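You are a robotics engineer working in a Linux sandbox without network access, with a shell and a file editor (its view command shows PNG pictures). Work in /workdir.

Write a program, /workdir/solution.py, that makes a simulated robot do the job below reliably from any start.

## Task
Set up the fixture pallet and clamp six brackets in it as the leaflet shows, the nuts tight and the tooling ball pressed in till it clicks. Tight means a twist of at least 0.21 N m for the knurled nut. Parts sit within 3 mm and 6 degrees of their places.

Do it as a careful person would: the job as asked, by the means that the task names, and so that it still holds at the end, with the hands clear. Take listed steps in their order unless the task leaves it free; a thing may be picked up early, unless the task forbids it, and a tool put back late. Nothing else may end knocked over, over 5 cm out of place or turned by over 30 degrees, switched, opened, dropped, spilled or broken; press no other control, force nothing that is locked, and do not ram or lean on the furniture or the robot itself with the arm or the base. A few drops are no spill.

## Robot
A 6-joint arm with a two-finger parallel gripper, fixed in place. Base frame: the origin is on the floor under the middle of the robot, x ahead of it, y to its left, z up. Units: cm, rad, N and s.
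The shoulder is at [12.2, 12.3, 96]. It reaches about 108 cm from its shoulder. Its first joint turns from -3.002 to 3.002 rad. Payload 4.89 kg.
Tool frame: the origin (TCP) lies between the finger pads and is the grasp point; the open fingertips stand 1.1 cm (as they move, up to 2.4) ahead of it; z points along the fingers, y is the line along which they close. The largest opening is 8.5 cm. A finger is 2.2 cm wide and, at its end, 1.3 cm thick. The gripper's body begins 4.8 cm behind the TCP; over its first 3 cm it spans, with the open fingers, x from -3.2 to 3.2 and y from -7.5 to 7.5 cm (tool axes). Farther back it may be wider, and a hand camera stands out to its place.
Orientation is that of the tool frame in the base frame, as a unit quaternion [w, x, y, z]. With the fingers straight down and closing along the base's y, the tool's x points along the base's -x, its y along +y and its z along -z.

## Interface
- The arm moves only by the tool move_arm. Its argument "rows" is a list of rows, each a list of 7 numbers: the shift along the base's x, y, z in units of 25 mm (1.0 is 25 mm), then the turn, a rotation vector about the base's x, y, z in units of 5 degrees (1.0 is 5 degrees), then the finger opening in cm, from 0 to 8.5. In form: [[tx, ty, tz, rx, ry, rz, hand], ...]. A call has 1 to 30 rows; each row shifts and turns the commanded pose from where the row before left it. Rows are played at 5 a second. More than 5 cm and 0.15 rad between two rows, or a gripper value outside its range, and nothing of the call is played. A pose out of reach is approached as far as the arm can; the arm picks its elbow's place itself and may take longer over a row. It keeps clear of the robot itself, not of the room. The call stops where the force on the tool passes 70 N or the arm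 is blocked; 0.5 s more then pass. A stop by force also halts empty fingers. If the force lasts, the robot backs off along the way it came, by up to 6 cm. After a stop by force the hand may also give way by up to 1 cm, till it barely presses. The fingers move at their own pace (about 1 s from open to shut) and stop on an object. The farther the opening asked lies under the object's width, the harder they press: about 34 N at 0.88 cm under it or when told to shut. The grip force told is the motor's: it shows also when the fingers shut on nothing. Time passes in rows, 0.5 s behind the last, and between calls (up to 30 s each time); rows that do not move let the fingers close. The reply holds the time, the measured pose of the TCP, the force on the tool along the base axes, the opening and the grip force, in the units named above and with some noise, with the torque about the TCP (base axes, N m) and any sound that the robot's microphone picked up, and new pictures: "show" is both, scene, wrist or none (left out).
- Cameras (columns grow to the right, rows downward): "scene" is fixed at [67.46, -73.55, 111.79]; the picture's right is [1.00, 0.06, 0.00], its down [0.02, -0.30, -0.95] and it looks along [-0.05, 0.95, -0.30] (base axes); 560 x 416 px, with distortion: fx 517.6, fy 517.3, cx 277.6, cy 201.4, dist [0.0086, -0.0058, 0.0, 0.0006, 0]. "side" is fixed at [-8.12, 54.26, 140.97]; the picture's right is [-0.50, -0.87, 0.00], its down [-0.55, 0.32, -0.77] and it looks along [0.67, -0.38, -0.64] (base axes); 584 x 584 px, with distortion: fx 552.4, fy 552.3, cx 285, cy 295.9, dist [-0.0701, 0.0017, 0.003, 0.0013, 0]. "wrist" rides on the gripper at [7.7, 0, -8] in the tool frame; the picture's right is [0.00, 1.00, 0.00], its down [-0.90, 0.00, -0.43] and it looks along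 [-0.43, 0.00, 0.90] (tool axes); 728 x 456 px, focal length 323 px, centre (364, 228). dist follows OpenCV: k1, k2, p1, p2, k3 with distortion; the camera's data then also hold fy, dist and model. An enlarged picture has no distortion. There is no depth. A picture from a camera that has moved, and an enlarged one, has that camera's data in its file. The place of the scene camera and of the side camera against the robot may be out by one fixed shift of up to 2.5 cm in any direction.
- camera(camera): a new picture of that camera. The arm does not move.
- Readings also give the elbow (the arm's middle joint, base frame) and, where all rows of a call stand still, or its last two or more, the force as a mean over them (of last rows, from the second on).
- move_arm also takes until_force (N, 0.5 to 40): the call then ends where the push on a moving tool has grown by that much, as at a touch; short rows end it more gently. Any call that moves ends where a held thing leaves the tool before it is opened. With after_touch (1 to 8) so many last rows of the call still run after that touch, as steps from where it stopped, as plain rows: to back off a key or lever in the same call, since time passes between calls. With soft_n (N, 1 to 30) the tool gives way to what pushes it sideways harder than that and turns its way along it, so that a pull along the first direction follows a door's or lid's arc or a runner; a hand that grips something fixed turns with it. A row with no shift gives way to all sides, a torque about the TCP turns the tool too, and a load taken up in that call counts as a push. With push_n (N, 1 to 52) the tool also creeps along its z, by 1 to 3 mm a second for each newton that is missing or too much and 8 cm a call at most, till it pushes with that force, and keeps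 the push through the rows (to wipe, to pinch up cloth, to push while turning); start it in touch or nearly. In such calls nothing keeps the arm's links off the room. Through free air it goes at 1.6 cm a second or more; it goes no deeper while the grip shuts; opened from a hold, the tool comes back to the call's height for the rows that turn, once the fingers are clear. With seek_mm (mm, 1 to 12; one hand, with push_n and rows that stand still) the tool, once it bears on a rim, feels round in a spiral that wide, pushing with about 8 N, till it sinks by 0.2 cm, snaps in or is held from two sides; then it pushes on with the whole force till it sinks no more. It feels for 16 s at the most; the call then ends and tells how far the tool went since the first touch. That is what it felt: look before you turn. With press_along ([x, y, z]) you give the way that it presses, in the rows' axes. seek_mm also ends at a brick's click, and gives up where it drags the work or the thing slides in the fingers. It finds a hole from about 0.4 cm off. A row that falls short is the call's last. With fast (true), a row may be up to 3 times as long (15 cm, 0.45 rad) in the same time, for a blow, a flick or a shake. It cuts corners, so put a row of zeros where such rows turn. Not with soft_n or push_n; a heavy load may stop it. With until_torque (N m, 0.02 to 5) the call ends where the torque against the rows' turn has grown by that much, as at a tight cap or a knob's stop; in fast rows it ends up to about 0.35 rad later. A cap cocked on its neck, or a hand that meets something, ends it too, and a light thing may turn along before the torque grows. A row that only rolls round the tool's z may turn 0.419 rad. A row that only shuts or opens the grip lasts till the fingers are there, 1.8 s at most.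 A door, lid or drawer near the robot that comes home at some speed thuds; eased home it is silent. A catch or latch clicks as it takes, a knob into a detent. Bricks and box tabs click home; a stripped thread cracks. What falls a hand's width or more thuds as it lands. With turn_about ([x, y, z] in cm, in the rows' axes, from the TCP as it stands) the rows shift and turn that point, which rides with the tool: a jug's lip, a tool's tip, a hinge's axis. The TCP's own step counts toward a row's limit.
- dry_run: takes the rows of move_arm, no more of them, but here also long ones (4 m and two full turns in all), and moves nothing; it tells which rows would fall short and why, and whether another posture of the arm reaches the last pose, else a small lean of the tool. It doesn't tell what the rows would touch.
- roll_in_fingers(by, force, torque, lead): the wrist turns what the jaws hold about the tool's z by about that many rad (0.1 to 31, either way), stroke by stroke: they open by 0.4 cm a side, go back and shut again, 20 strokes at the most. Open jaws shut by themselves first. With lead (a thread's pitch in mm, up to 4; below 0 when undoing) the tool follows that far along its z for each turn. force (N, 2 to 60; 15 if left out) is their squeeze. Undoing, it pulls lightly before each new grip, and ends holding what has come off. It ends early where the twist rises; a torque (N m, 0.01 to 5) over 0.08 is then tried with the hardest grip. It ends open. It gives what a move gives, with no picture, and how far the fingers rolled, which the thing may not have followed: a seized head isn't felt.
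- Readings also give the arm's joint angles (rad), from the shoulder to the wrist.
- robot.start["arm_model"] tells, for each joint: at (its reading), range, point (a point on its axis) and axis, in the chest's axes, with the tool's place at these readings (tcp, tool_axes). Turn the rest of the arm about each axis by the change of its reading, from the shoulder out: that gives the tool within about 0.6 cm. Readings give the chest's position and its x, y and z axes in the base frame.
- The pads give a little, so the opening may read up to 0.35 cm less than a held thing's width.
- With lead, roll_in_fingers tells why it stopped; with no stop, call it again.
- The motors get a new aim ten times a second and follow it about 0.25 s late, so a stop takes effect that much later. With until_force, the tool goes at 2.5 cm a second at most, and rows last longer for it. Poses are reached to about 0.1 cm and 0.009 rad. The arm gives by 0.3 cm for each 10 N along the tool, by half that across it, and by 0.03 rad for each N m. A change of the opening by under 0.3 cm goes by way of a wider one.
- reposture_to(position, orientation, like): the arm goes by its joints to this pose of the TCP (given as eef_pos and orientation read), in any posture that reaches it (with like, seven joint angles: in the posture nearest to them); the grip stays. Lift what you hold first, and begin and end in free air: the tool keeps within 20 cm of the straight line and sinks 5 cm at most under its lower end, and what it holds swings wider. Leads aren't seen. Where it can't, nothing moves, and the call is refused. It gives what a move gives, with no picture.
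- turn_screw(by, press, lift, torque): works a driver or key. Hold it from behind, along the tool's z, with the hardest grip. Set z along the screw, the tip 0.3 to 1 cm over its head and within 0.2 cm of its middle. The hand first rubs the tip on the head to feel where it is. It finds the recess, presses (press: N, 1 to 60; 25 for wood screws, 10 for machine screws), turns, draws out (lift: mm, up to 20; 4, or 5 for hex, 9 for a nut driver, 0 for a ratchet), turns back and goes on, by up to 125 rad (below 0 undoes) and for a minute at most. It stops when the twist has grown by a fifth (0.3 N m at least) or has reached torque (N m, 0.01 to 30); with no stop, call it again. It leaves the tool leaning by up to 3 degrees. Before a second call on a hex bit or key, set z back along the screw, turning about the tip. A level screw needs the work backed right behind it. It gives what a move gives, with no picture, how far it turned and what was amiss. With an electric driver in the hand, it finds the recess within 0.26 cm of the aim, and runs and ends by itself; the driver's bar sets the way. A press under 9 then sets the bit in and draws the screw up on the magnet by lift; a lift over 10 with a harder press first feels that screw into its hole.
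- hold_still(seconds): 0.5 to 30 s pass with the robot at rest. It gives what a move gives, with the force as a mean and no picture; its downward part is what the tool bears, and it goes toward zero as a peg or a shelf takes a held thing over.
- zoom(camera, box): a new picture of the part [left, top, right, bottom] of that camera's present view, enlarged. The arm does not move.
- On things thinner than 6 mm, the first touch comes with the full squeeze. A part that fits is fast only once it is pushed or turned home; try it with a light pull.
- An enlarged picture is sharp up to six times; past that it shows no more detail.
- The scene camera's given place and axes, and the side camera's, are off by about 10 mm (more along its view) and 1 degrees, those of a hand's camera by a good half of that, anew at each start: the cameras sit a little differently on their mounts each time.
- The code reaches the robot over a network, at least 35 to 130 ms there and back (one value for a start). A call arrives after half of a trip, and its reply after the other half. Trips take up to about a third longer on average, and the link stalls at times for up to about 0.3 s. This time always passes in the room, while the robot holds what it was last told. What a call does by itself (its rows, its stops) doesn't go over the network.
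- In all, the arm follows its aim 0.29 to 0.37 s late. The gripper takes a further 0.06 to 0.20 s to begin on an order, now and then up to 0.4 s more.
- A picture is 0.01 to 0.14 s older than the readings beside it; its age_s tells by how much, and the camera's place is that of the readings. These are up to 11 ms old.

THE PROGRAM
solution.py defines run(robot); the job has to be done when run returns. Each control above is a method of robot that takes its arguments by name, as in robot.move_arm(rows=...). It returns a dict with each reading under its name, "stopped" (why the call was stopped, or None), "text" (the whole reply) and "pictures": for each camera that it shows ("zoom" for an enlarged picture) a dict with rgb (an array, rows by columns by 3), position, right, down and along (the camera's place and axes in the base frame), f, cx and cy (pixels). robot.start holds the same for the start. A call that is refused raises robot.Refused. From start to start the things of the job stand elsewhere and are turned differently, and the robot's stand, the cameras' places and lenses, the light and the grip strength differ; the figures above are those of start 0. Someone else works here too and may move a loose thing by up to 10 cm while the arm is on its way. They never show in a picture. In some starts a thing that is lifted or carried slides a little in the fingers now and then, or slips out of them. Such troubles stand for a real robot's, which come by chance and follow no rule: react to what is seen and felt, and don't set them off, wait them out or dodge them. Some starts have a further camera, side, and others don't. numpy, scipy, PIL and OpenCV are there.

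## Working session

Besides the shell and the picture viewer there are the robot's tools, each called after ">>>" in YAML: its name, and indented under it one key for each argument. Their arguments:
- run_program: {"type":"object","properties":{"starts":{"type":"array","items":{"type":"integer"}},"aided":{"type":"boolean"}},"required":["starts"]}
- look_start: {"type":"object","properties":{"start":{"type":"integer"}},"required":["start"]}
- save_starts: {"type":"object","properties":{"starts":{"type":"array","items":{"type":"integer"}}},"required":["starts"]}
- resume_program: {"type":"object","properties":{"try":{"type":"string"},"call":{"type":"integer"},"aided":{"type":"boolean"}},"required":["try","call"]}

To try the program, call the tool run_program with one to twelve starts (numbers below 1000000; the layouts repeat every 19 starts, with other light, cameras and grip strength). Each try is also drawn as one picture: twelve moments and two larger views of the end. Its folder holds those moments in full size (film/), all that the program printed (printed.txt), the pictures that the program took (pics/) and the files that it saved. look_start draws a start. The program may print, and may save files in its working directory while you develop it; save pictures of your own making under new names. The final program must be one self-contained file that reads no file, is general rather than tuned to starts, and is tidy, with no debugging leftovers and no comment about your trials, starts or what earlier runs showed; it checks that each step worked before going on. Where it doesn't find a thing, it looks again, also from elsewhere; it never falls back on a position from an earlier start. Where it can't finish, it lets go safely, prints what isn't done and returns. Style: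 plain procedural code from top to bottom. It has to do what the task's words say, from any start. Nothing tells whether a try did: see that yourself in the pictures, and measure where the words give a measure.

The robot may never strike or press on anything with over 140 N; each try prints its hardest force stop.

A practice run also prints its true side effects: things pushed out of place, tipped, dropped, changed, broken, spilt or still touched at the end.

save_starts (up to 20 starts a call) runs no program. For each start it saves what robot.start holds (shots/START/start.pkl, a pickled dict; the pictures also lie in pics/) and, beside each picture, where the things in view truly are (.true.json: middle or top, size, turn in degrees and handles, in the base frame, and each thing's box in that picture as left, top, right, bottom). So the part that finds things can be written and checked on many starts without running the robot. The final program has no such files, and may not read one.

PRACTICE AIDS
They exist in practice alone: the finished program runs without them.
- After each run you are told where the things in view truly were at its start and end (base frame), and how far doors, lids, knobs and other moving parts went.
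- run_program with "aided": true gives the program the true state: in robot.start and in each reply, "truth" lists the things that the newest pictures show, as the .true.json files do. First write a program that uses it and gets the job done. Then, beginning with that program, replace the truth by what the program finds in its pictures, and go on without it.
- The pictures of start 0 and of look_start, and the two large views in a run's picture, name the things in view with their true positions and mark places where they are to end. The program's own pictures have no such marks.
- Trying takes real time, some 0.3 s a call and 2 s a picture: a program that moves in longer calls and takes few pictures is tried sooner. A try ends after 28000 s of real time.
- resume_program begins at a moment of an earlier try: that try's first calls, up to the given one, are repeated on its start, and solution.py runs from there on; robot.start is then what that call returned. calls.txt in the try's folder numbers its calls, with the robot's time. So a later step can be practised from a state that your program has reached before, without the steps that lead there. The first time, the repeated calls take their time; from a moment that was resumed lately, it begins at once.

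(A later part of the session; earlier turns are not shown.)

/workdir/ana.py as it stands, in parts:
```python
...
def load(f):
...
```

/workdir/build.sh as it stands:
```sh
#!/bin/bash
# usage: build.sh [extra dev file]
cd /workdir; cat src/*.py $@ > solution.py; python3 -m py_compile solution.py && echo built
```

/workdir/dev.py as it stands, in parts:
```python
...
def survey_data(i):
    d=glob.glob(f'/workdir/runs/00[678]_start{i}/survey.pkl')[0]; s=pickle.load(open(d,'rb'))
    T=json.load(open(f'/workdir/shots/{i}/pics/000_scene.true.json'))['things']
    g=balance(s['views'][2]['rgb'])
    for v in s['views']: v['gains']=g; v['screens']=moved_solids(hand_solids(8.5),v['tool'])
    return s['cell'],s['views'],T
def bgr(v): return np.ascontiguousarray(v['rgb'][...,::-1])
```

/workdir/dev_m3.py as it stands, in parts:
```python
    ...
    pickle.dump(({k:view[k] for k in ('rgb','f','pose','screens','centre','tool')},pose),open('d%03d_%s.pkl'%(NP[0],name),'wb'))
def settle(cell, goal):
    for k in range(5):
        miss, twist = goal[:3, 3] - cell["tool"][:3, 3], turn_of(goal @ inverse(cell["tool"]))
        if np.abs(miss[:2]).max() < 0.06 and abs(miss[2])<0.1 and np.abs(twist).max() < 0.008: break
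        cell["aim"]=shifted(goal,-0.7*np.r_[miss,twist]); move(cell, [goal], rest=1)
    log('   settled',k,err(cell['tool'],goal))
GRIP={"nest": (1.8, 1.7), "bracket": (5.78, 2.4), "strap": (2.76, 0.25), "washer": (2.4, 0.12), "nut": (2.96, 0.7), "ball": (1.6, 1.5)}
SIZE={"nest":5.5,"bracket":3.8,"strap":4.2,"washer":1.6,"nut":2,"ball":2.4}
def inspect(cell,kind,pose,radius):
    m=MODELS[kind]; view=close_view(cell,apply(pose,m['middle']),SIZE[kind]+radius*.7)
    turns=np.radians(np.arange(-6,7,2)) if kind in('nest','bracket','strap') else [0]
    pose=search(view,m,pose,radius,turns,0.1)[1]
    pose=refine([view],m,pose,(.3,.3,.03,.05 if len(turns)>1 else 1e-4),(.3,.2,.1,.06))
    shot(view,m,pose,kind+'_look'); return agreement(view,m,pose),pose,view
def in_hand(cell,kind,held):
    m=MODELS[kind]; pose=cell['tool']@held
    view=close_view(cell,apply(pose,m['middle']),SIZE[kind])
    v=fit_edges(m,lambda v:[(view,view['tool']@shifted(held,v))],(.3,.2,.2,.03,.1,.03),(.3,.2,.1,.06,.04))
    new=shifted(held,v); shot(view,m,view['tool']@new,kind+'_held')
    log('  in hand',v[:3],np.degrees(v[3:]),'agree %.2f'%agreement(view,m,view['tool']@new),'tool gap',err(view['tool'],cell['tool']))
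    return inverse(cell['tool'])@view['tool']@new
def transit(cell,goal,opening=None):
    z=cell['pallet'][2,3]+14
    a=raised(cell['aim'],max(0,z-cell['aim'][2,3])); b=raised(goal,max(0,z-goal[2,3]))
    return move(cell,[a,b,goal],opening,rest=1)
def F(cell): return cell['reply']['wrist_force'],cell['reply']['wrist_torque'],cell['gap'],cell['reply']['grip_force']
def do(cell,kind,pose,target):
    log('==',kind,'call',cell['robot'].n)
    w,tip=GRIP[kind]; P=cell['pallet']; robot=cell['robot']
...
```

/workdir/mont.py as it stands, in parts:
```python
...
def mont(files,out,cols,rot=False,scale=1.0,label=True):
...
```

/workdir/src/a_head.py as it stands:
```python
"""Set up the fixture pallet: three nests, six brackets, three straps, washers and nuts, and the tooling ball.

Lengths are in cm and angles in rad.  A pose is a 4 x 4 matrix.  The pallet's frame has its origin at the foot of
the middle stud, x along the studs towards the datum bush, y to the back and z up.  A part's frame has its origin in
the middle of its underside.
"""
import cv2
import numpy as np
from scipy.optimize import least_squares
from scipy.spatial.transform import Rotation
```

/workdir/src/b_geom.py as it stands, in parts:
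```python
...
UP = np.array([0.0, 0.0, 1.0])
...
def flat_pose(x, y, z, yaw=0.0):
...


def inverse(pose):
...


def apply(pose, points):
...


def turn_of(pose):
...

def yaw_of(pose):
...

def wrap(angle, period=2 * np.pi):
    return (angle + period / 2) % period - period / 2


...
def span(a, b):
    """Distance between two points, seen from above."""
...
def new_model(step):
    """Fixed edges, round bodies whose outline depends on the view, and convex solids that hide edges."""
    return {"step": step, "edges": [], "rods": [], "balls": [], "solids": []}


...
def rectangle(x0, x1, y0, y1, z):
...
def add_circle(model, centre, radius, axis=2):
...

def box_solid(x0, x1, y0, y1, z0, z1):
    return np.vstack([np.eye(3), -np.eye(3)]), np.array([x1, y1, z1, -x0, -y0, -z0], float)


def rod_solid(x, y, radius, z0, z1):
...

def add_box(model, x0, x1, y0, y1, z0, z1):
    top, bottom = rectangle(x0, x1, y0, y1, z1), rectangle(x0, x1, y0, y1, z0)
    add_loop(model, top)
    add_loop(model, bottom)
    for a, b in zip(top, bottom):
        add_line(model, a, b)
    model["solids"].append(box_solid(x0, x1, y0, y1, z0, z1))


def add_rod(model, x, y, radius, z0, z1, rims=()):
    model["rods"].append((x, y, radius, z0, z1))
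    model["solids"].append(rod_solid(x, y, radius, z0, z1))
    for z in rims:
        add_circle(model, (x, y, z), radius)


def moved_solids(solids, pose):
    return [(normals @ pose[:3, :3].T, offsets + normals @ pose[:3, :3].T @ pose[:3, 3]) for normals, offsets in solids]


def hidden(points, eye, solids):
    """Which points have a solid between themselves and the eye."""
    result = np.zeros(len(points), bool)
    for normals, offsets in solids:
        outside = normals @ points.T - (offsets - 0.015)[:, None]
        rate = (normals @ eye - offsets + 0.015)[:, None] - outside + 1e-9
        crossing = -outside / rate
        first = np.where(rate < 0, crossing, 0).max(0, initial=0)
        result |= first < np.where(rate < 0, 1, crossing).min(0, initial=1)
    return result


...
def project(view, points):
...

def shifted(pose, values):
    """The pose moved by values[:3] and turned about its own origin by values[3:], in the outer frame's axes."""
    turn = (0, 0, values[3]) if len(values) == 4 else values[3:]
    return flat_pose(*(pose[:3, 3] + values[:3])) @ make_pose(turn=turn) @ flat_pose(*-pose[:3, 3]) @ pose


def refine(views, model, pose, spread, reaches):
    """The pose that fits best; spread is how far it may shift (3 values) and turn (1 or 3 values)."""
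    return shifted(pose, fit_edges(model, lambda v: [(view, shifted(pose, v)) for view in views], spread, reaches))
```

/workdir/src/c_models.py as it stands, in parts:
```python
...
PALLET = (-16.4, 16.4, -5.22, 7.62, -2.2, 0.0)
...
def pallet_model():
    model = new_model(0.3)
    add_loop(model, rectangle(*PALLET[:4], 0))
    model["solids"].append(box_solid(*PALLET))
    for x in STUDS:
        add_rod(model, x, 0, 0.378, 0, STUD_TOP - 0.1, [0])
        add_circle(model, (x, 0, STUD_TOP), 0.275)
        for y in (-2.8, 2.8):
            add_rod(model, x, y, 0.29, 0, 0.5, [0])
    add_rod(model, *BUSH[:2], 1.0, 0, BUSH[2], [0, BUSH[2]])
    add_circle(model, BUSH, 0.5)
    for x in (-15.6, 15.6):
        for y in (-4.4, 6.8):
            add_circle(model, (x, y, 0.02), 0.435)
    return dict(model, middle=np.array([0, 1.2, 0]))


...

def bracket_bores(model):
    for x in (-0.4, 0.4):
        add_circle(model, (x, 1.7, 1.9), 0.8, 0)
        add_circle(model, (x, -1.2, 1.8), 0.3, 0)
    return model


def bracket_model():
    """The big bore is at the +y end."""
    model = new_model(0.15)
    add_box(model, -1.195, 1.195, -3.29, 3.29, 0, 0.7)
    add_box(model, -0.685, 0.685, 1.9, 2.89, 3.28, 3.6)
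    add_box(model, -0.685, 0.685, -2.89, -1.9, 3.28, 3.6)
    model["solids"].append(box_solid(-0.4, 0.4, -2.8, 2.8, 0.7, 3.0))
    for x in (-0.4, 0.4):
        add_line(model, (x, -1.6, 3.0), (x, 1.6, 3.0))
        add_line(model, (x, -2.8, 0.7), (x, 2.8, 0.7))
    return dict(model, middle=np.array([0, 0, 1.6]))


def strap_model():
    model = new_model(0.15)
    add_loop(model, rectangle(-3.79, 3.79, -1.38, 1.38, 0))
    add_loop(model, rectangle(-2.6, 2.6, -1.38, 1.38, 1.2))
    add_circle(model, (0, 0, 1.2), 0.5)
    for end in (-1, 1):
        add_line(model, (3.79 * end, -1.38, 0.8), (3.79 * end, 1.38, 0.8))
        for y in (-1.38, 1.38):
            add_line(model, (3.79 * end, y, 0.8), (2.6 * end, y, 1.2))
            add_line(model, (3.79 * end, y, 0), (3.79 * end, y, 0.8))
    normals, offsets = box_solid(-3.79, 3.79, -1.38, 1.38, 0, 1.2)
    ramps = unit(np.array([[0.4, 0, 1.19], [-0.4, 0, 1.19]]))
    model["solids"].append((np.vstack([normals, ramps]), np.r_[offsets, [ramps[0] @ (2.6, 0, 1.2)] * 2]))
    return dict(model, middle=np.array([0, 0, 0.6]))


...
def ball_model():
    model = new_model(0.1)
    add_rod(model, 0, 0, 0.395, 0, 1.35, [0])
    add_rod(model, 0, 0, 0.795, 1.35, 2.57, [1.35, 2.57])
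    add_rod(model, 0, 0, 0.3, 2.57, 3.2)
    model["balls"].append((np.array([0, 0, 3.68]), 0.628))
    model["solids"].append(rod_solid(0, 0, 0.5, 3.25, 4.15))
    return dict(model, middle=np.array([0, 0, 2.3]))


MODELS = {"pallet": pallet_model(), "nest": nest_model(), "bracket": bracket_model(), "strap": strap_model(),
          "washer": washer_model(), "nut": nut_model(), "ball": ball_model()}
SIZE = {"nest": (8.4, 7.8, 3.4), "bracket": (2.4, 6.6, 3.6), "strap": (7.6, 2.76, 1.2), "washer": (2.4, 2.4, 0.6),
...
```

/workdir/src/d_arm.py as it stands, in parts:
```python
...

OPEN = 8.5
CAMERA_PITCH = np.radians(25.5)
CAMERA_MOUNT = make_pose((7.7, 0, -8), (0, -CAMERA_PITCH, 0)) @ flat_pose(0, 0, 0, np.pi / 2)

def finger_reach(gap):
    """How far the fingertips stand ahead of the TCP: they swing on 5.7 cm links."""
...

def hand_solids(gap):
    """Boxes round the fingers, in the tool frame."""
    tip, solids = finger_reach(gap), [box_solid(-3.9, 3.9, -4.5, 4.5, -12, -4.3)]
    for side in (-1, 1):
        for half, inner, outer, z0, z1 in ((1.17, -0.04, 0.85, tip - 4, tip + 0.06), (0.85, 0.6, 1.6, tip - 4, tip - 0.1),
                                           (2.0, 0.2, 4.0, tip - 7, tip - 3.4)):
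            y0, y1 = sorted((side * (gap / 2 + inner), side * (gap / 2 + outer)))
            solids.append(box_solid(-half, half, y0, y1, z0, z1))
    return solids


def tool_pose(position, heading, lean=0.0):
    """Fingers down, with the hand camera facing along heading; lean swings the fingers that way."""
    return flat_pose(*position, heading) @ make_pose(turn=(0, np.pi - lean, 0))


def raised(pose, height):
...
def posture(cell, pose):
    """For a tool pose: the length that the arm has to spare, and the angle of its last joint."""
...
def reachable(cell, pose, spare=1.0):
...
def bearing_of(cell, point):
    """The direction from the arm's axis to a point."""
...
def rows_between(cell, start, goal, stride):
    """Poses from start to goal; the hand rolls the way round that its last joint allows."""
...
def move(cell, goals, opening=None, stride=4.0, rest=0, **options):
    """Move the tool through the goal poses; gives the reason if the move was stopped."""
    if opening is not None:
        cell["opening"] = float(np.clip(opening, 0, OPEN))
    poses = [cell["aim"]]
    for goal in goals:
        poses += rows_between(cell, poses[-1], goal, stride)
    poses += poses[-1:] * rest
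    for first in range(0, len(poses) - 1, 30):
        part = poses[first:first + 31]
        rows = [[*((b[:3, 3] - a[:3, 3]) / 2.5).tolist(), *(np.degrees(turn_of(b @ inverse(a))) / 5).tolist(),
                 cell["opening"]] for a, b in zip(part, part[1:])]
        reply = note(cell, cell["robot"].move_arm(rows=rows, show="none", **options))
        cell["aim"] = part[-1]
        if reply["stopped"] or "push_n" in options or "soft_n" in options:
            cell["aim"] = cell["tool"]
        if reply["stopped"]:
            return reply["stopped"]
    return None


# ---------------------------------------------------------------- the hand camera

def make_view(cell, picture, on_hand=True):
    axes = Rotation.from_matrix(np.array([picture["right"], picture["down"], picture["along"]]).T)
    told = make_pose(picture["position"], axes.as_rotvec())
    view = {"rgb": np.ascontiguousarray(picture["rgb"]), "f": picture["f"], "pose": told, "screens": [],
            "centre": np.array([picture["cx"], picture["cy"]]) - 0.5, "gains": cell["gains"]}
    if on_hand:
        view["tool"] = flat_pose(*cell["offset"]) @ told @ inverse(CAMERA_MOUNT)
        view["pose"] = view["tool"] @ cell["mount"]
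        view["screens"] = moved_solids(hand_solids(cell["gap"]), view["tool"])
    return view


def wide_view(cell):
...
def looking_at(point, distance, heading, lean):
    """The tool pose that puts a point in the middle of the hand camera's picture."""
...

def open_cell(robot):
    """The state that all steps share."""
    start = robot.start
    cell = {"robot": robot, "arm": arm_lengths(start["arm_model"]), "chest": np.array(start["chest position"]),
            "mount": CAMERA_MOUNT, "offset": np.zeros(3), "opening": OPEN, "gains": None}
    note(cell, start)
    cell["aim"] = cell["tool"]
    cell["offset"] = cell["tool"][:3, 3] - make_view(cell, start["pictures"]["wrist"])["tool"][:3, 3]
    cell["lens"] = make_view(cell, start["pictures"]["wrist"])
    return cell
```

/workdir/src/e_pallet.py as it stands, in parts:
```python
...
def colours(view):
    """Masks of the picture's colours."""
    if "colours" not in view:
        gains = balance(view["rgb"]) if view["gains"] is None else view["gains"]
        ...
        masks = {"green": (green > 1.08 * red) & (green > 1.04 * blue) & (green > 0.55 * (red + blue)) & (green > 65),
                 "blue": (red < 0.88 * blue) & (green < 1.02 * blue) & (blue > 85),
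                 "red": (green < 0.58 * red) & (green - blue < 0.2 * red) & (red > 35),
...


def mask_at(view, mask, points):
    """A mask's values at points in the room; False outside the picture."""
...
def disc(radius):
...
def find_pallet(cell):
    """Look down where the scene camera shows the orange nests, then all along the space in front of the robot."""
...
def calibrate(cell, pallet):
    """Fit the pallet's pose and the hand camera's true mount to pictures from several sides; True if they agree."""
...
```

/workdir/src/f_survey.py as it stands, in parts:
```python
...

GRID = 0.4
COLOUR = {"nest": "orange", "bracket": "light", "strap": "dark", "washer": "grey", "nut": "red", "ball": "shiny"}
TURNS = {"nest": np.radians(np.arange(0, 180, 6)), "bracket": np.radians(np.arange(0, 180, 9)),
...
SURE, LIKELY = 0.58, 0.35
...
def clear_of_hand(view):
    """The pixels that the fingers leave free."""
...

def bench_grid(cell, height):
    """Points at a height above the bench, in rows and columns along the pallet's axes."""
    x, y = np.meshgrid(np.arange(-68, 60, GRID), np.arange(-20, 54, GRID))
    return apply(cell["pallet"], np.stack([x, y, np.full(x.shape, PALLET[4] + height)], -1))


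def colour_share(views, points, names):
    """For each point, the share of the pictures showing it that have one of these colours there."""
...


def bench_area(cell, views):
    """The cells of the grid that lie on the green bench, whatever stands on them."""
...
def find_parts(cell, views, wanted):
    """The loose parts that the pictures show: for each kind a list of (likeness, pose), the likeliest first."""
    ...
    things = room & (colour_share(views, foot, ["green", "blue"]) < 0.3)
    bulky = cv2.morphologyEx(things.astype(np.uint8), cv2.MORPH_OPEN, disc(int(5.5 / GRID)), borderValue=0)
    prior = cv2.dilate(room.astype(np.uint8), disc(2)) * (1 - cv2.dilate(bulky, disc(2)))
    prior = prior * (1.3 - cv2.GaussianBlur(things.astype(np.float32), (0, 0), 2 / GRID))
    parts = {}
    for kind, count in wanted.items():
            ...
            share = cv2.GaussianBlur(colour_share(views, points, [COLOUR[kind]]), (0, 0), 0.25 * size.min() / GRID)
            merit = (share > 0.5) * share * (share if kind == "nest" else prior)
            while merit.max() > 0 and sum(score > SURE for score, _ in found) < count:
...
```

```bash
cd /workdir && python3 - <<'E'
s=open('src/d_arm.py').read()
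s=s.replace('''def open_cell(robot):''','''def viewpoint(cell, point, distance, lean):
    """A pose that looks at a point from the robot's side; it leans further out where the arm is too short."""
    pose = looking_at(point, distance, bearing_of(cell, point), lean)
    while not reachable(cell, pose, 2) and lean < 0.9:
        lean += 0.05
        pose = looking_at(point, distance, bearing_of(cell, point), lean)
    return pose


def open_cell(robot):''')
open('src/d_arm.py','w').write(s)
E
cat > dev_survey.py <<'E'

import pickle
def slim(v): return {k:v[k] for k in ('rgb','f','pose','screens','centre','tool','gains') if k in v}
def run(robot):
    import builtins; log=open('log.txt','w'); print=lambda *a: builtins.print(*a,file=log,flush=True)
    np.set_printoptions(precision=3,suppress=True,linewidth=150)
    cell=open_cell(robot)
    P=find_pallet(cell); ok=calibrate(cell,P); P=cell['pallet']
    print(ok,P[:3,3],np.degrees(yaw_of(P)),cell['gains'])
    V=[]
    for x,y,d,lean in [(-42,6,37,-.35),(-14,6,37,-.35),(10,6,37,-.35),(30,6,37,-.35),(30,28,40,.05),(8,28,40,.05),(-16,28,40,.05),(-42,28,40,.05)]:
        goal=viewpoint(cell,apply(P,(x,y,-2.2)),d,lean)
        s=move(cell,[goal],0,rest=2)
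        print(s,posture(cell,goal),apply(inverse(P),goal[:3,3]),cell['tool'][:3,3]-goal[:3,3])
        V.append(slim(wide_view(cell)))
    pickle.dump(dict(cell={k:v for k,v in cell.items() if k not in('robot','reply','lens')},views=V),open('survey.pkl','wb'))
E
./build.sh dev_survey.py
```

```text
built
```

>>> run_program:
  starts: [15]

```text
start 15: the program ran to its end; ended at 40 s after 28 calls; force stops 0; side effects: none; picture: runs/013_start15/film.png
truly, at the start (base frame, cm): twin nest middle [64.9, 51.8, 75.7], turned 62.0 degrees; pallet bracket middle [40.6, 55.5, 76.2], turned 17.0 degrees; pallet bracket middle [35.3, 63.3, 75.8], turned -19.0 degrees; strap clamp middle [83.0, 4.5, 74.6], turned 10.0 degrees; thick washer middle [83.1, 20.9, 76.0], turned -45.0 degrees; twin nest middle [77.1, 48.0, 75.7], turned -43.0 degrees; pallet bracket middle [52.0, 78.9, 75.8], turned -79.0 degrees; pallet bracket middle [58.8, 66.5, 75.8], turned -87.0 degrees; strap clamp middle [73.5, 12.2, 74.6], turned 115.0 degrees; thick washer middle [86.6, 17.3, 76.0], turned -45.0 degrees; twin nest middle [85.9, 33.8, 75.7], turned -49.0 degrees; pallet bracket middle [47.6, 62.3, 76.2], turned 4.0 degrees; pallet bracket middle [38.3, 41.7, 75.8], turned -126.0 degrees; strap clamp middle [91.1, 22.9, 74.6], turned 148.0 degrees; thick washer middle [90.2, 13.8, 76.0], turned -45.0 degrees; knurled nut middle [107.6, 30.1, 74.9], turned -40.0 degrees
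truly, at the end (base frame, cm): twin nest middle [64.9, 51.8, 75.7], turned 62.0 degrees; pallet bracket middle [40.6, 55.5, 76.2], turned 17.0 degrees; pallet bracket middle [35.3, 63.3, 75.8], turned -19.0 degrees; strap clamp middle [83.0, 4.5, 74.6], turned 10.0 degrees; thick washer middle [83.1, 20.9, 76.0], turned -45.0 degrees; twin nest middle [77.1, 48.0, 75.7], turned -43.0 degrees; pallet bracket middle [52.0, 78.9, 75.8], turned -79.0 degrees; pallet bracket middle [58.8, 66.5, 75.8], turned -87.0 degrees; strap clamp middle [73.5, 12.2, 74.6], turned 115.0 degrees; thick washer middle [86.6, 17.3, 76.0], turned -45.0 degrees; twin nest middle [85.9, 33.8, 75.7], turned -49.0 degrees; pallet bracket middle [47.6, 62.3, 76.2], turned 4.0 degrees; pallet bracket middle [38.3, 41.7, 75.8], turned -126.0 degrees; strap clamp middle [91.1, 22.9, 74.6], turned 148.0 degrees; thick washer middle [90.2, 13.8, 76.0], turned -45.0 degrees; knurled nut middle [107.6, 30.1, 74.9], turned -40.0 degrees
```

```bash
cd /workdir && cat runs/013_start15/log.txt; cat > t8.py <<'E'
from dev import *
s=pickle.load(open('runs/013_start15/survey.pkl','rb')); ims=[]
for k,v in enumerate(s['views']):
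    im=bgr(v)
    if k==0:
        h=~clear_of_hand(v); im[h]=im[h]//2+np.array([100,0,100],np.uint8)
    ims.append(im[::-1,::-1].copy())
mont.mont(ims,'m.png',3,scale=0.7)
E
python3 t8.py
```

```text
True [61.735 31.334 76.272] -44.93012891754915 [1.067 1.013 0.993]
None (np.float64(4.591106410697677), np.float64(-0.1559914705778471)) [-42.336   6.919  24.478] [-0.399 -0.821  0.911]
None (np.float64(8.56124867496517), np.float64(-0.16479735344128793)) [-13.952   6.977  24.478] [-0.364 -0.776  0.801]
None (np.float64(3.7118150996913926), np.float64(-0.1541770886182614)) [10.367  6.907 24.478] [-0.352 -0.862  0.791]
None (np.float64(2.3281041283754575), np.float64(-0.15665908604860515)) [28.268  3.527 24.324] [-0.298 -0.757  0.944]
None (np.float64(3.8359586281548133), np.float64(-0.15842544255806007)) [23.64  15.964 24.165] [-0.395 -0.76   0.823]
None (np.float64(5.966291956227153), np.float64(-0.16621251168599274)) [ 5.031 17.498 25.392] [-0.265 -0.869  0.866]
None (np.float64(9.22695305733653), np.float64(-0.17380074809603058)) [-16.16   17.088  25.392] [-0.352 -0.674  0.836]
None (np.float64(6.124689851156148), np.float64(-0.16656458378866468)) [-39.1    17.479  25.392] [-0.418 -0.652  0.866]
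```

View /workdir/m.png

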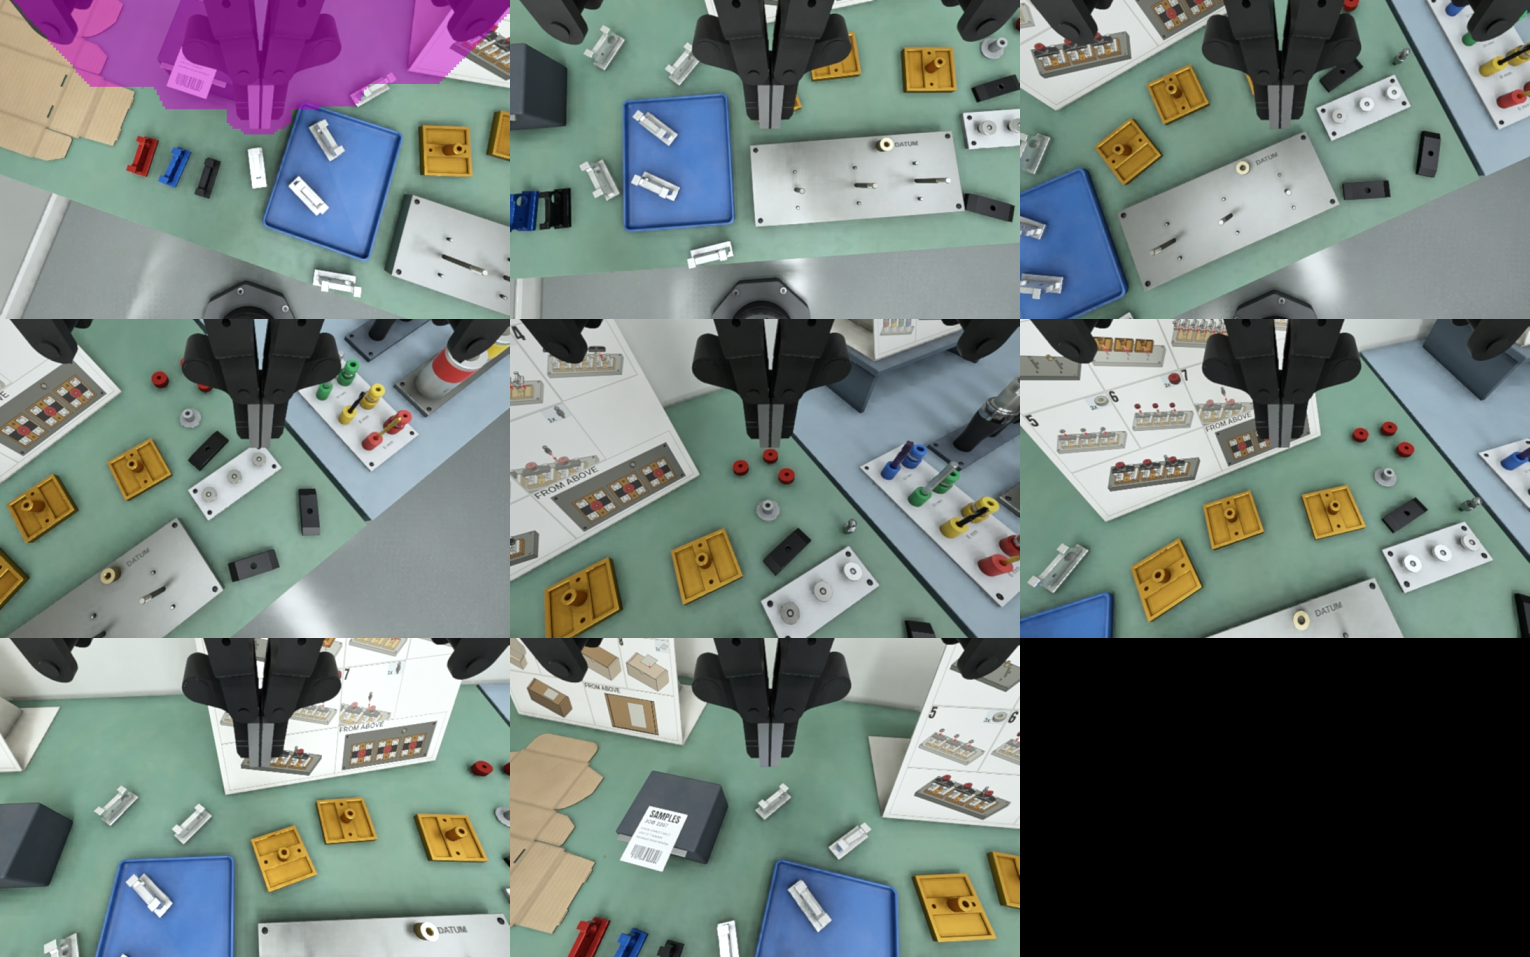

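```bash
cd /workdir && python3 - <<'E'
s=open('src/d_arm.py').read()
a=s.index('def hand_solids('); b=s.index('def tool_pose(')
s=s[:a]+'''def hand_pieces(gap):
    """The corners of the hand's convex pieces, in the tool frame."""
    tip, half = finger_reach(gap), gap / 2
    swing = 0.57 - np.arcsin((half - 0.62) / 5.715)
    elbow = (3.06 + 3.17 * np.cos(swing), -8.3 + 3.17 * np.sin(swing))
    inner, outer = (half + 0.65, tip - 4.35), (half + 2.44, tip - 5.0)

    def rounded(*pivots):
        return [(y + 0.7 * np.cos(a), z + 0.7 * np.sin(a)) for y, z in pivots for a in np.arange(8) * np.pi / 4]

    shapes = [(1.15, [(half - 0.03, tip + 0.04), (half + 0.8, tip + 0.04), (half + 0.8, tip - 3.8), (half - 0.03, tip - 3.8)]),
              (0.8, [(half + 0.7, tip - 0.1), (half + 1.4, tip - 0.7), (half + 1.7, tip - 3.8), (half + 0.7, tip - 3.8)]),
              (0.8, rounded(inner, outer)), (2.0, rounded((1.27, -7.65), inner)), (1.4, rounded(outer, elbow))]
    pieces = [np.array([(x, side * y, z) for y, z in shape for x in (-width, width)])
              for width, shape in shapes for side in (-1, 1)]
    return pieces + [np.array(rectangle(-1.8, 1.8, -2.5, 2.5, -4.8) + rectangle(-3.3, 3.3, -4.4, 4.4, -7.0)
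                              + rectangle(-3.8, 3.8, -4.4, 4.4, -14))]


def hand_solids(gap):
    solids = []
    for corners in hand_pieces(gap):
        faces = np.unique(ConvexHull(corners).equations.round(5), axis=0)
        solids.append((faces[:, :3], -faces[:, 3]))
    return solids


'''+s[b:]
open('src/d_arm.py','w').write(s)
s=open('src/a_head.py').read()
s=s.replace('from scipy.spatial.transform','from scipy.spatial import ConvexHull\nfrom scipy.spatial.transform')
open('src/a_head.py','w').write(s)
E
cat > t8.py <<'E'
from dev import *
s=pickle.load(open('runs/013_start15/survey.pkl','rb')); ims=[]
c,V,T=survey_data(14)
h1=pickle.load(open('runs/011_start0/d015_bracket_held.pkl','rb'))[0]; h2=pickle.load(open('runs/011_start0/d035_ball_held.pkl','rb'))[0]
for v,g in ((s['views'][7],0),(V[3],8.5),(h1,5.8),(h2,1.56)):
    im=bgr(v); im=(255*(im/255.)**.6).astype(np.uint8)
    for p in hand_pieces(g):
        cv2.polylines(im,[cv2.convexHull(project(v,apply(v['tool'],p)).astype(np.int32))],True,(255,0,255),1)
    ims.append(im[::-1,::-1].copy())
mont.mont(ims,'m.png',2)
E
python3 t8.py
```

```text
(no output)
```

View /workdir/m.png

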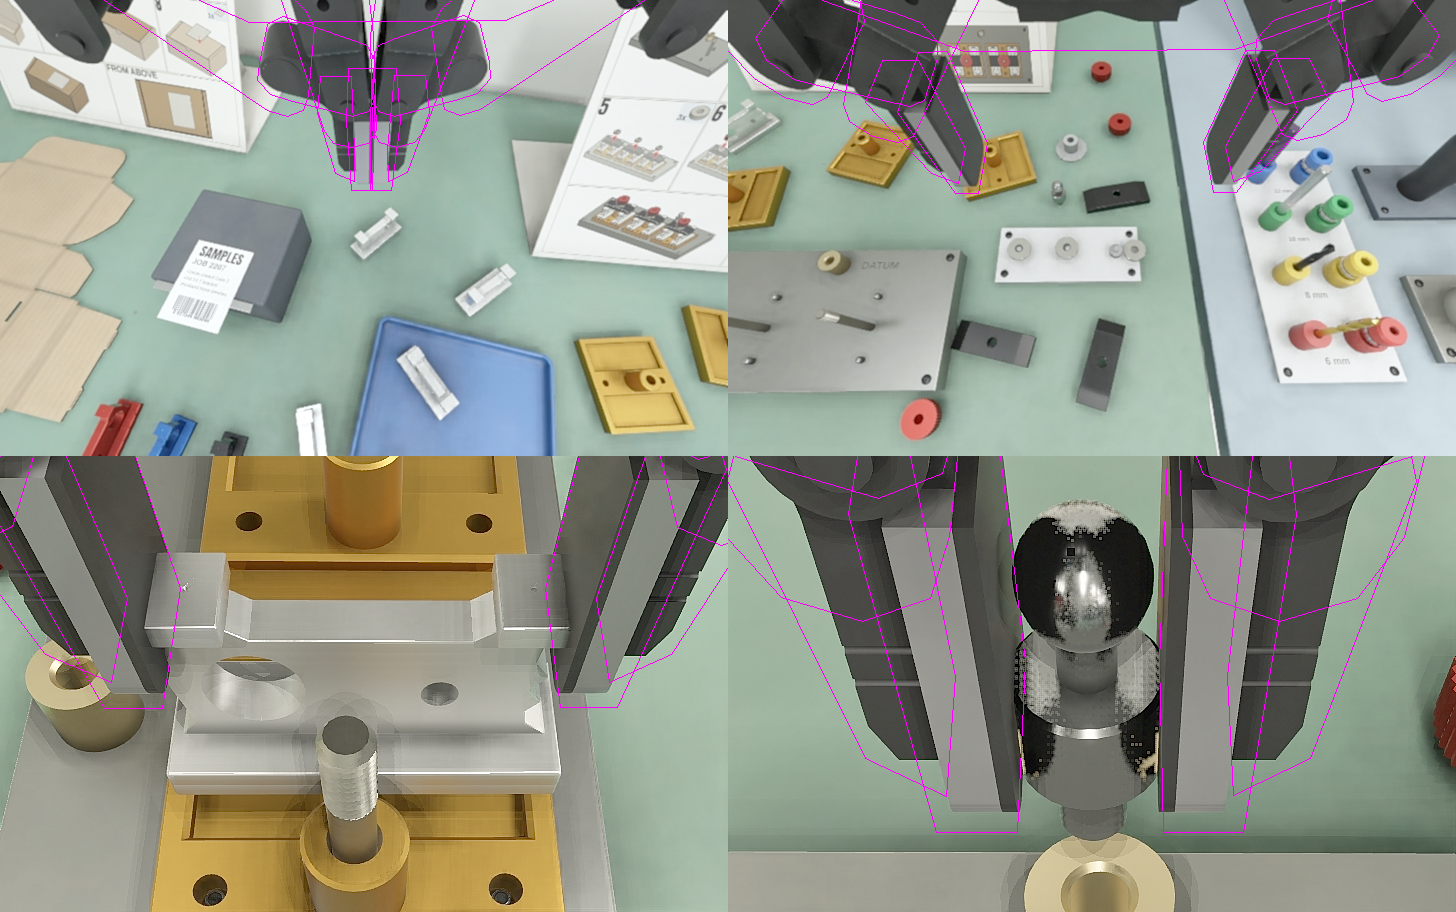

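```bash
cd /workdir && python3 - <<'E'
s=open('src/b_geom.py').read()
s=s.replace('''"balls": [], "solids": []}''','''"balls": [], "pieces": [], "solids": []}''')
a=s.index('def box_solid('); b=s.index('def add_box(')
s=s[:a]+'''def solid_of(corners):
    """The convex body round some corners, as the normals and offsets of its faces."""
    faces = np.unique(ConvexHull(corners).equations.round(5), axis=0)
    return faces[:, :3], -faces[:, 3]


def add_solid(model, corners):
    model["pieces"].append(np.array(corners, float))
    model["solids"].append(solid_of(corners))


def block(x0, x1, y0, y1, z0, z1):
    return rectangle(x0, x1, y0, y1, z0) + rectangle(x0, x1, y0, y1, z1)


def prism(x, y, radius, z0, z1):
    return [(x + radius * np.cos(a), y + radius * np.sin(a), z) for a in np.arange(16) * np.pi / 8 for z in (z0, z1)]


'''+s[b:]
s=s.replace('''model["solids"].append(box_solid(x0, x1, y0, y1, z0, z1))''','add_solid(model, top + bottom)')
s=s.replace('''model["solids"].append(rod_solid(x, y, radius, z0, z1))''','add_solid(model, prism(x, y, 0.995 * radius, z0, z1))')
open('src/b_geom.py','w').write(s)
s=open('src/c_models.py').read()
s=s.replace('model["solids"].append(box_solid(*PALLET))','add_solid(model, block(*PALLET))')
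s=s.replace('model["solids"].append(box_solid(-0.4, 0.4, -2.8, 2.8, 0.7, 3.0))','add_solid(model, block(-0.4, 0.4, -2.8, 2.8, 0.7, 3.0))')
a=s.index('    normals, offsets = box_solid(-3.79'); b=s.index('    return dict(model, middle=np.array([0, 0, 0.6]))')
s=s[:a]+'    add_solid(model, block(-3.79, 3.79, -1.38, 1.38, 0, 0.8) + rectangle(-2.6, 2.6, -1.38, 1.38, 1.2))\n'+s[b:]
s=s.replace('model["solids"].append(rod_solid(0, 0, 0.5, 3.25, 4.15))','add_solid(model, prism(0, 0, 0.6, 3.55, 3.8) + prism(0, 0, 0.3, 3.15, 4.2))')
a=s.index('def bracket_bores('); b=s.index('def bracket_model(')
s=s[:a]+s[b:]
s=s.replace('''def strap_model():''','''def bores_model():
    """Only the bracket's two bores: they tell its ends apart."""
    model = dict(bracket_model(), step=0.1, edges=[])
    for x in (-0.4, 0.4):
        add_circle(model, (x, 1.7, 1.9), 0.8, 0)
        add_circle(model, (x, -1.2, 1.8), 0.3, 0)
    return model


def strap_model():''')
s=s.replace('''"ball": ball_model()}''','''"ball": ball_model(), "bores": bores_model()}''')
open('src/c_models.py','w').write(s)
s=open('src/d_arm.py').read()
s=s.replace('''    swing = 0.57 - np.arcsin((half - 0.62) / 5.715)
    elbow = (3.06 + 3.17 * np.cos(swing), -8.3 + 3.17 * np.sin(swing))
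''','').replace("(1.4, rounded(outer, elbow))]","(1.4, rounded((6.7, -3.9), (6.2, -8.7)))]")
s=s.replace("rectangle(-1.8, 1.8, -2.5, 2.5, -4.8)","rectangle(-1.4, 1.4, -2.5, 2.5, -4.8)")
a=s.index('def hand_solids('); b=s.index('def tool_pose(')
s=s[:a]+'''def hand_points(gap):
    """Points on the hand, the camera, the box opposite it and the wrist, to test for room."""
    pieces = hand_pieces(gap) + [np.array(corners) for corners in (
        block(3, 10.5, -5, 5, -13, -6.3), block(-7.5, -3, -3.5, 3.5, -15, -8), block(-5.5, 5.5, -5.5, 5.5, -30, -15))]
    points = np.vstack([((corners[:, None] + corners) / 2).reshape(-1, 3) for corners in pieces])
    coarseness = np.where(points[:, 2:] > -2, 0.3, 1.0)
    return points[np.unique((points / coarseness).round() * coarseness, axis=0, return_index=True)[1]]


'''+s[b:]
s=s.replace('''moved_solids(hand_solids(cell["gap"]), view["tool"])''','''[solid_of(apply(view["tool"], corners)) for corners in hand_pieces(cell["gap"])]''')
s=s.replace('''        if reply["stopped"] or "push_n" in options or "soft_n" in options:
            cell["aim"] = cell["tool"]
''','''        if reply["stopped"] or np.abs(difference(cell["aim"], cell["tool"]) * (1, 1, 1, 15, 15, 15)).max() > 0.3:
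            cell["aim"] = cell["tool"]
''')
s=s.replace('''

# ---------------------------------------------------------------- the hand camera
''','''

def settle(cell, goal):
    """Correct what the readings show to be left of the way to the goal."""
    for _ in range(5):
        miss = difference(goal, cell["tool"])
        if (np.abs(miss) < (0.06, 0.06, 0.1, 0.008, 0.008, 0.008)).all():
            return
        cell["aim"] = shifted(goal, -0.7 * miss)
        if move(cell, [goal], rest=1, until_force=10):
            return


def travel(cell, goal, opening=None):
    """Go to a pose by way of a safe height; behind the pallet, where the leaflet stands, go straight in and out."""
    ends = []
    for pose in (cell["aim"], goal):
        lowest = apply(pose, hand_points(OPEN))[:, 2].min()
        ends.append(raised(pose, max(0.0, cell["pallet"][2, 3] + CLEAR_HEIGHT - lowest)))
    fronts = [flat_pose(*(-max(0.0, apply(inverse(cell["pallet"]), pose[:3, 3])[1] - 16) * cell["pallet"][:3, 1])) @ pose
              for pose in ends]
    if span(ends[0][:3, 3], ends[1][:3, 3]) < 3 and np.linalg.norm(difference(*ends)[3:]) < 0.3:
        return move(cell, [goal], opening, 2, rest=1)
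    return move(cell, [ends[0], *fronts, ends[1], goal], opening, 3.5, rest=1)


# ---------------------------------------------------------------- the hand camera
''')
s=s.replace('''    for goal in goals:
        poses += rows_between(cell, poses[-1], goal, stride)
''','''    for goal in goals:
        if np.abs(goal - poses[-1]).max() > 1e-4:
            poses += rows_between(cell, poses[-1], goal, stride)
''')
s=s.replace('OPEN = 8.5\n','OPEN = 8.5\nCLEAR_HEIGHT = 11.0     # of the fingertips above the pallet on their way: what they carry clears the studs\n')
open('src/d_arm.py','w').write(s)
s=open('src/b_geom.py').read()
a=s.index('def moved_solids('); b=s.index('def hidden(')
s=s[:a]+s[b:]
a=s.index('def shifted('); b=s.index('def refine(')
sh=s[a:b]; s=s[:a]+s[b:]
s=s.replace('def wrap(', sh+'''def difference(pose, other):
    """The shift and turn that take the other pose to this one."""
    return np.r_[pose[:3, 3] - other[:3, 3], turn_of(pose @ inverse(other))]


def wrap(''')
open('src/b_geom.py','w').write(s)
s=open('dev.py').read()
s=s.replace("moved_solids(hand_solids(8.5),v['tool'])","[solid_of(apply(v['tool'],c)) for c in hand_pieces(8.5)]")
open('dev.py','w').write(s)
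s=open('src/f_survey.py').read()
s=s.replace('''    prior = cv2.dilate(room.astype(np.uint8), disc(2)) * (1 - cv2.dilate(bulky, disc(2)))
    prior = prior * (1.3 - cv2.GaussianBlur(things.astype(np.float32), (0, 0), 2 / GRID))
''','''    prior = room * (1 - cv2.dilate(bulky, disc(2))) * (1.3 - cv2.GaussianBlur(things.astype(np.float32), (0, 0), 2 / GRID))
''')
s=s.replace("merit = (share > 0.5) * share * (share if kind == \"nest\" else prior)","merit = (share > 0.55) * share * (prior + room * (kind in (\"nest\", \"nut\")))")
s=s.replace('''def bench_grid(cell, height):
    """Points at a height above the bench, in rows and columns along the pallet's axes."""
    x, y = np.meshgrid(np.arange(-68, 60, GRID), np.arange(-20, 54, GRID))
''','''def bench_grid(cell, height):
    """Points at a height above the bench, in rows and columns along the pallet's axes."""
    x, y = np.meshgrid(np.arange(GRID_CORNER[0], 60, GRID), np.arange(GRID_CORNER[1], 54, GRID))
''').replace("GRID = 0.4\n","GRID, GRID_CORNER = 0.4, (-68, -22)\n")
s=s.replace('''def colour_share(''','''def grid_index(cell, points):
    """The columns and rows of the grid under some points."""
    return np.rint((apply(inverse(cell["pallet"]), points)[..., :2] - GRID_CORNER) / GRID).astype(np.int32)


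def colour_share(''')
s+='''def known_pieces(cell, but=None):
    """The corners of the convex pieces of the pallet and of every known part, save the one at the pose given."""
    things = [("pallet", cell["pallet"])] + cell["placed"]
    things += [(kind, pose) for kind, found in cell["loose"].items() for score, pose in found if score > SURE]
    return [apply(pose, corners) for kind, pose in things for corners in MODELS[kind]["pieces"]
            if but is None or kind == "pallet" or np.linalg.norm(pose[:3, 3] - but[:3, 3]) > 1.5]


def other_heights(cell, views):
    """How high anything else may stand on each cell: space is free where bare bench or a known thing shows through."""
    through = []
    for view in views:
        known = np.zeros(view["rgb"].shape[:2], np.uint8)
        for corners in known_pieces(cell):
            cv2.fillConvexPoly(known, cv2.convexHull(project(view, corners).astype(np.int32)), 1)
        through.append((colours(view)["bare"] | (cv2.dilate(known, disc(4)) > 0)) & clear_of_hand(view))
    area = bench_area(cell, views)
    filled = np.maximum.accumulate(area.any(1)[:, None] | (area > 0), 0)
    heights, levels = np.zeros(area.shape, np.float32), (0.2, 0.7, 1.3, 2, 3, 4, 5.5, 7, 9, 12, 16, 22)
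    for level, above in zip(levels, levels[1:]):
        points = bench_grid(cell, level)[filled]
        filled[filled] = ~np.any([mask_at(view, mask, points) for view, mask in zip(views, through)], 0)
        heights[filled] = above
    return cv2.morphologyEx(heights, cv2.MORPH_OPEN, np.ones((2, 2), np.uint8))


def survey(cell, again):
    """Look over the whole bench for the parts that are still needed; each new look is from other places."""
    views, (dx, dy, distance) = [], ((0, 0, 38), (7, 5, 33), (-6, -4, 33), (3, 9, 42))[again % 4]
    for x, y, lean in ((-42, 5, -0.35), (-15, 5, -0.35), (10, 5, -0.35), (30, 5, -0.35),
                       (30, 27, 0.05), (8, 27, 0.05), (-16, 27, 0.05), (-42, 27, 0.05)):
        pose = viewpoint(cell, apply(cell["pallet"], (x + dx, y + dy, PALLET[4])), distance, lean + 0.02 * dy * (y > 10))
        if views:
            move(cell, [pose], 0, rest=2)
        else:
            travel(cell, pose, 0)
        views.append(wide_view(cell))
    needed = {kind: count - sum(kind == other for other, _ in cell["placed"]) for kind, count in COUNT.items()}
    cell["loose"] = find_parts(cell, views, needed)
    cell["others"] = other_heights(cell, views)


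'''
s=s.replace('COLOUR = {','COUNT = {"nest": 3, "nut": 3, "strap": 3, "bracket": 6, "washer": 3, "ball": 1}    # the easiest to see first\nCOLOUR = {')
open('src/f_survey.py','w').write(s)
E
cat > t12.py <<'E'
from dev import *
import time
s=pickle.load(open('runs/013_start15/survey.pkl','rb')); cell,V=s['cell'],s['views']
for v in V: v['screens']=[solid_of(apply(v['tool'],c)) for c in hand_pieces(0)]
cell['placed']=[]
t=time.time(); cell['loose']=find_parts(cell,V,COUNT); print(time.time()-t)
for k,L in cell['loose'].items(): print(k,[('%.2f'%s,apply(inverse(cell['pallet']),p[:3,3]).round(1).tolist()) for s,p in L])
t=time.time(); H=other_heights(cell,V); print(time.time()-t, len(hand_points(3)))
im=cv2.applyColorMap((np.sqrt(H/22)*255).astype(np.uint8),cv2.COLORMAP_JET); im=cv2.resize(im,None,fx=4,fy=4,interpolation=0)
for c in known_pieces(cell): cv2.polylines(im,[cv2.convexHull(grid_index(cell,c))*4+2],True,(255,255,255),1)
cv2.imwrite('m.png',im[::-1])
for d in (90,95,100,106,110):
    for z in (75,):
        p=np.array([6+d*np.cos(.3),d*np.sin(.3),z])
        print(d,[(l,[round(float(x),1) for x in posture(cell,tool_pose(p+UP*2,.3+(np.pi if l<0 else 0),np.radians(l)))]) for l in (0,15,30,40,-40,-50,-60)])
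E
python3 t12.py
```

```text
43.281699419021606
nest [('0.83', [-12.1, 16.8, -2.4]), ('0.83', [-0.9, 22.6, -2.3]), ('0.81', [15.4, 18.8, -2.2])]
nut [('0.93', [33.5, 31.6, -2.3]), ('0.89', [33.7, 26.1, -2.4]), ('0.84', [27.2, 31.9, -2.3])]
strap [('0.83', [34.0, -3.9, -2.3]), ('0.74', [21.9, -5.2, -2.3]), ('0.69', [26.8, 14.8, -2.4]), ('0.35', [-48.6, -0.9, -2.4])]
bracket [('0.77', [-32.0, 2.2, -1.9]), ('0.74', [-23.9, -9.2, -2.2]), ('0.72', [-26.9, 22.8, -2.3]), ('0.70', [-31.9, 11.9, -1.9]), ('0.62', [-40.4, 26.7, -2.3]), ('0.61', [-41.3, 3.9, -2.4])]
washer [('0.75', [27.5, 7.6, -0.4]), ('0.71', [22.5, 7.7, -0.5]), ('0.55', [32.6, 7.6, -0.5]), ('0.44', [-58.0, 19.6, -1.4]), ('0.43', [27.5, 22.2, -1.3]), ('0.40', [-60.8, 18.3, -2.2]), ('0.36', [-48.6, 1.8, -2.3]), ('0.35', [-42.2, 25.3, -2.0])]
ball [('0.47', [36.4, 12.8, -2.3]), ('0.42', [32.7, 7.3, -2.3])]
0.38564348220825195 593
90 [(0, [2.5, -0.1]), (15, [8.7, -0.2]), (30, [13.6, -0.2]), (40, [15.8, -0.1]), (-40, [15.8, 3.0]), (-50, [17.1, 3.0]), (-60, [17.2, 3.0])]
95 [(0, [-2.5, -0.1]), (15, [3.6, -0.1]), (30, [8.5, -0.1]), (40, [10.8, -0.1]), (-40, [10.8, 3.0]), (-50, [12.0, 3.0]), (-60, [12.2, 3.0])]
100 [(0, [-7.5, -0.1]), (15, [-1.4, -0.1]), (30, [3.5, -0.1]), (40, [5.7, -0.1]), (-40, [5.7, 3.0]), (-50, [7.0, 3.0]), (-60, [7.2, 3.1])]
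106 [(0, [-13.6, -0.1]), (15, [-7.5, -0.1]), (30, [-2.6, -0.1]), (40, [-0.3, -0.1]), (-40, [-0.3, 3.0]), (-50, [1.0, 3.0]), (-60, [1.3, 3.1])]
110 [(0, [-17.6, -0.1]), (15, [-11.5, -0.1]), (30, [-6.6, -0.1]), (40, [-4.4, -0.1]), (-40, [-4.4, 3.0]), (-50, [-3.0, 3.0]), (-60, [-2.7, 3.1])]
```

View /workdir/m.png

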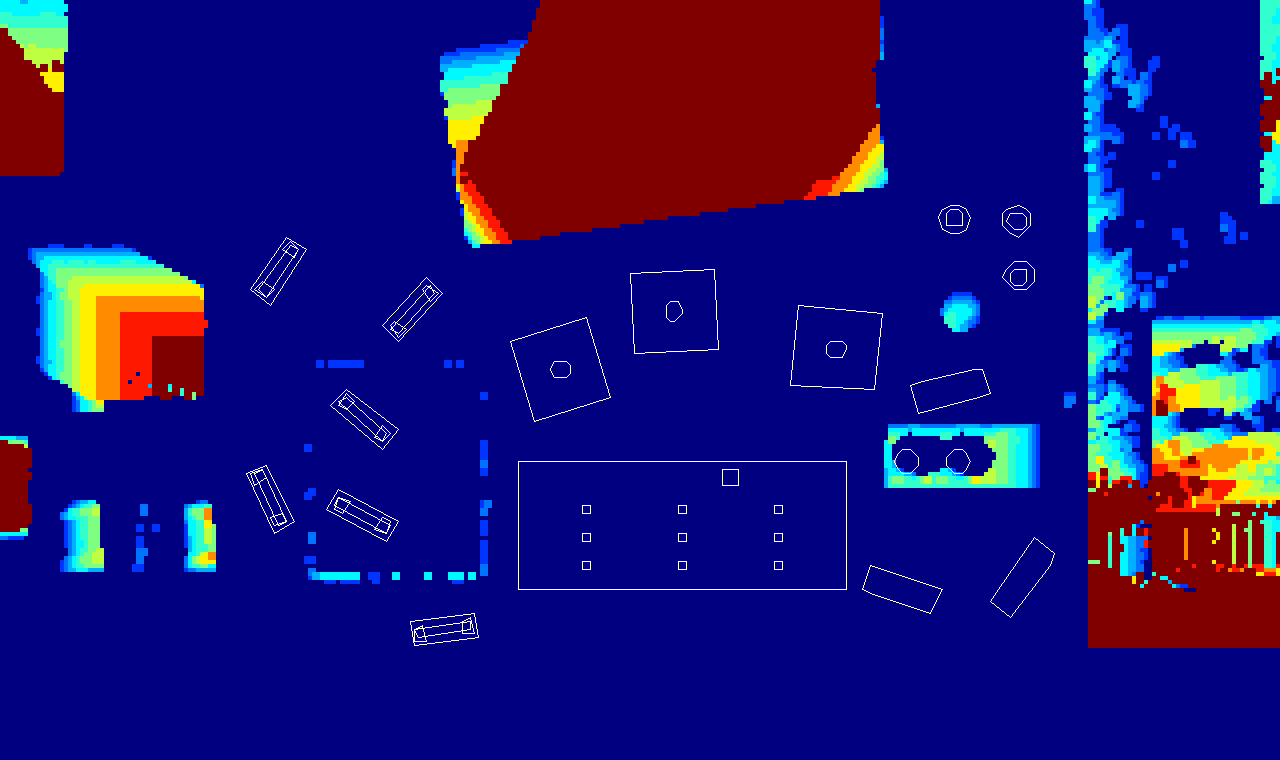

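```bash
cd /workdir && sed -i 's/disc(int(5.5 \/ GRID))/disc(int(4.5 \/ GRID))/' src/f_survey.py && sed -i 's/red < 0.88 \* blue/red < 0.9 * blue/' src/e_pallet.py && cat > t12.py <<'E'
from dev import *
import time,dev
s=pickle.load(open('runs/013_start15/survey.pkl','rb')); cell,V=s['cell'],s['views']
for v in V: v['screens']=[solid_of(apply(v['tool'],c)) for c in hand_pieces(0)]
cell['placed']=[]
L=[]; _f=fit_near
def cnt(v,k,p): t=time.time(); r=_f(v,k,p); L.append((k,p,r[0],time.time()-t)); return r
dev.fit_near=cnt
import cProfile,pstats
cProfile.run("cell['loose']=find_parts(cell,V,COUNT)",'prof'); pstats.Stats('prof').sort_stats('cumtime').print_stats(14)
H=other_heights(cell,V)
im=cv2.applyColorMap((np.sqrt(H/22)*255).astype(np.uint8),cv2.COLORMAP_JET); im=cv2.resize(im,None,fx=4,fy=4,interpolation=0)
for k,p,sc,t in L: cv2.circle(im,tuple((grid_index(cell,p)*4+2).tolist()),4,{'ball':(255,0,255),'washer':(255,255,255)}.get(k,(0,0,0)),-1)
for k in COUNT: print(k,sum(l[0]==k for l in L),sum(l[3] for l in L if l[0]==k))
cv2.imwrite('m.png',im[::-1])
E
OMP_NUM_THREADS=1 python3 t12.py | tail -24 | cut -c1-130
```

```text
   ncalls  tottime  percall  cumtime  percall filename:lineno(function)
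        1    0.000    0.000   45.799   45.799 {built-in method builtins.exec}
        1    0.000    0.000   45.799   45.799 <string>:1(<module>)
        1    3.648    3.648   45.799   45.799 /workdir/src/f_survey.py:92(find_parts)
     1163    0.017    0.000   39.774    0.034 /workdir/t12.py:7(cnt)
     1163    0.078    0.000   39.752    0.034 /workdir/src/f_survey.py:77(fit_near)
     1163    2.621    0.002   24.541    0.021 /workdir/src/b_geom.py:285(search)
     6234    1.321    0.000   20.190    0.003 /workdir/src/b_geom.py:193(seen_edges)
    12476   10.594    0.001   12.485    0.001 /workdir/src/b_geom.py:123(hidden)
      198    0.005    0.000    9.276    0.047 /workdir/src/b_geom.py:310(refine)
      198    0.407    0.002    9.236    0.047 /workdir/src/b_geom.py:227(fit_edges)
     6696    4.567    0.001    4.567    0.001 {remap}
   220961    3.237    0.000    3.237    0.000 {method 'reduce' of 'numpy.ufunc' objects}
     1848    1.155    0.001    3.148    0.002 /workdir/src/b_geom.py:206(match_edges)
    11972    0.515    0.000    3.075    0.000 /workdir/src/e_pallet.py:31(mask_at)


nest 3 1.7996785640716553
nut 3 0.2251908779144287
strap 5 1.3674330711364746
bracket 44 9.555621862411499
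washer 747 18.02657699584961
ball 361 8.789843797683716
```

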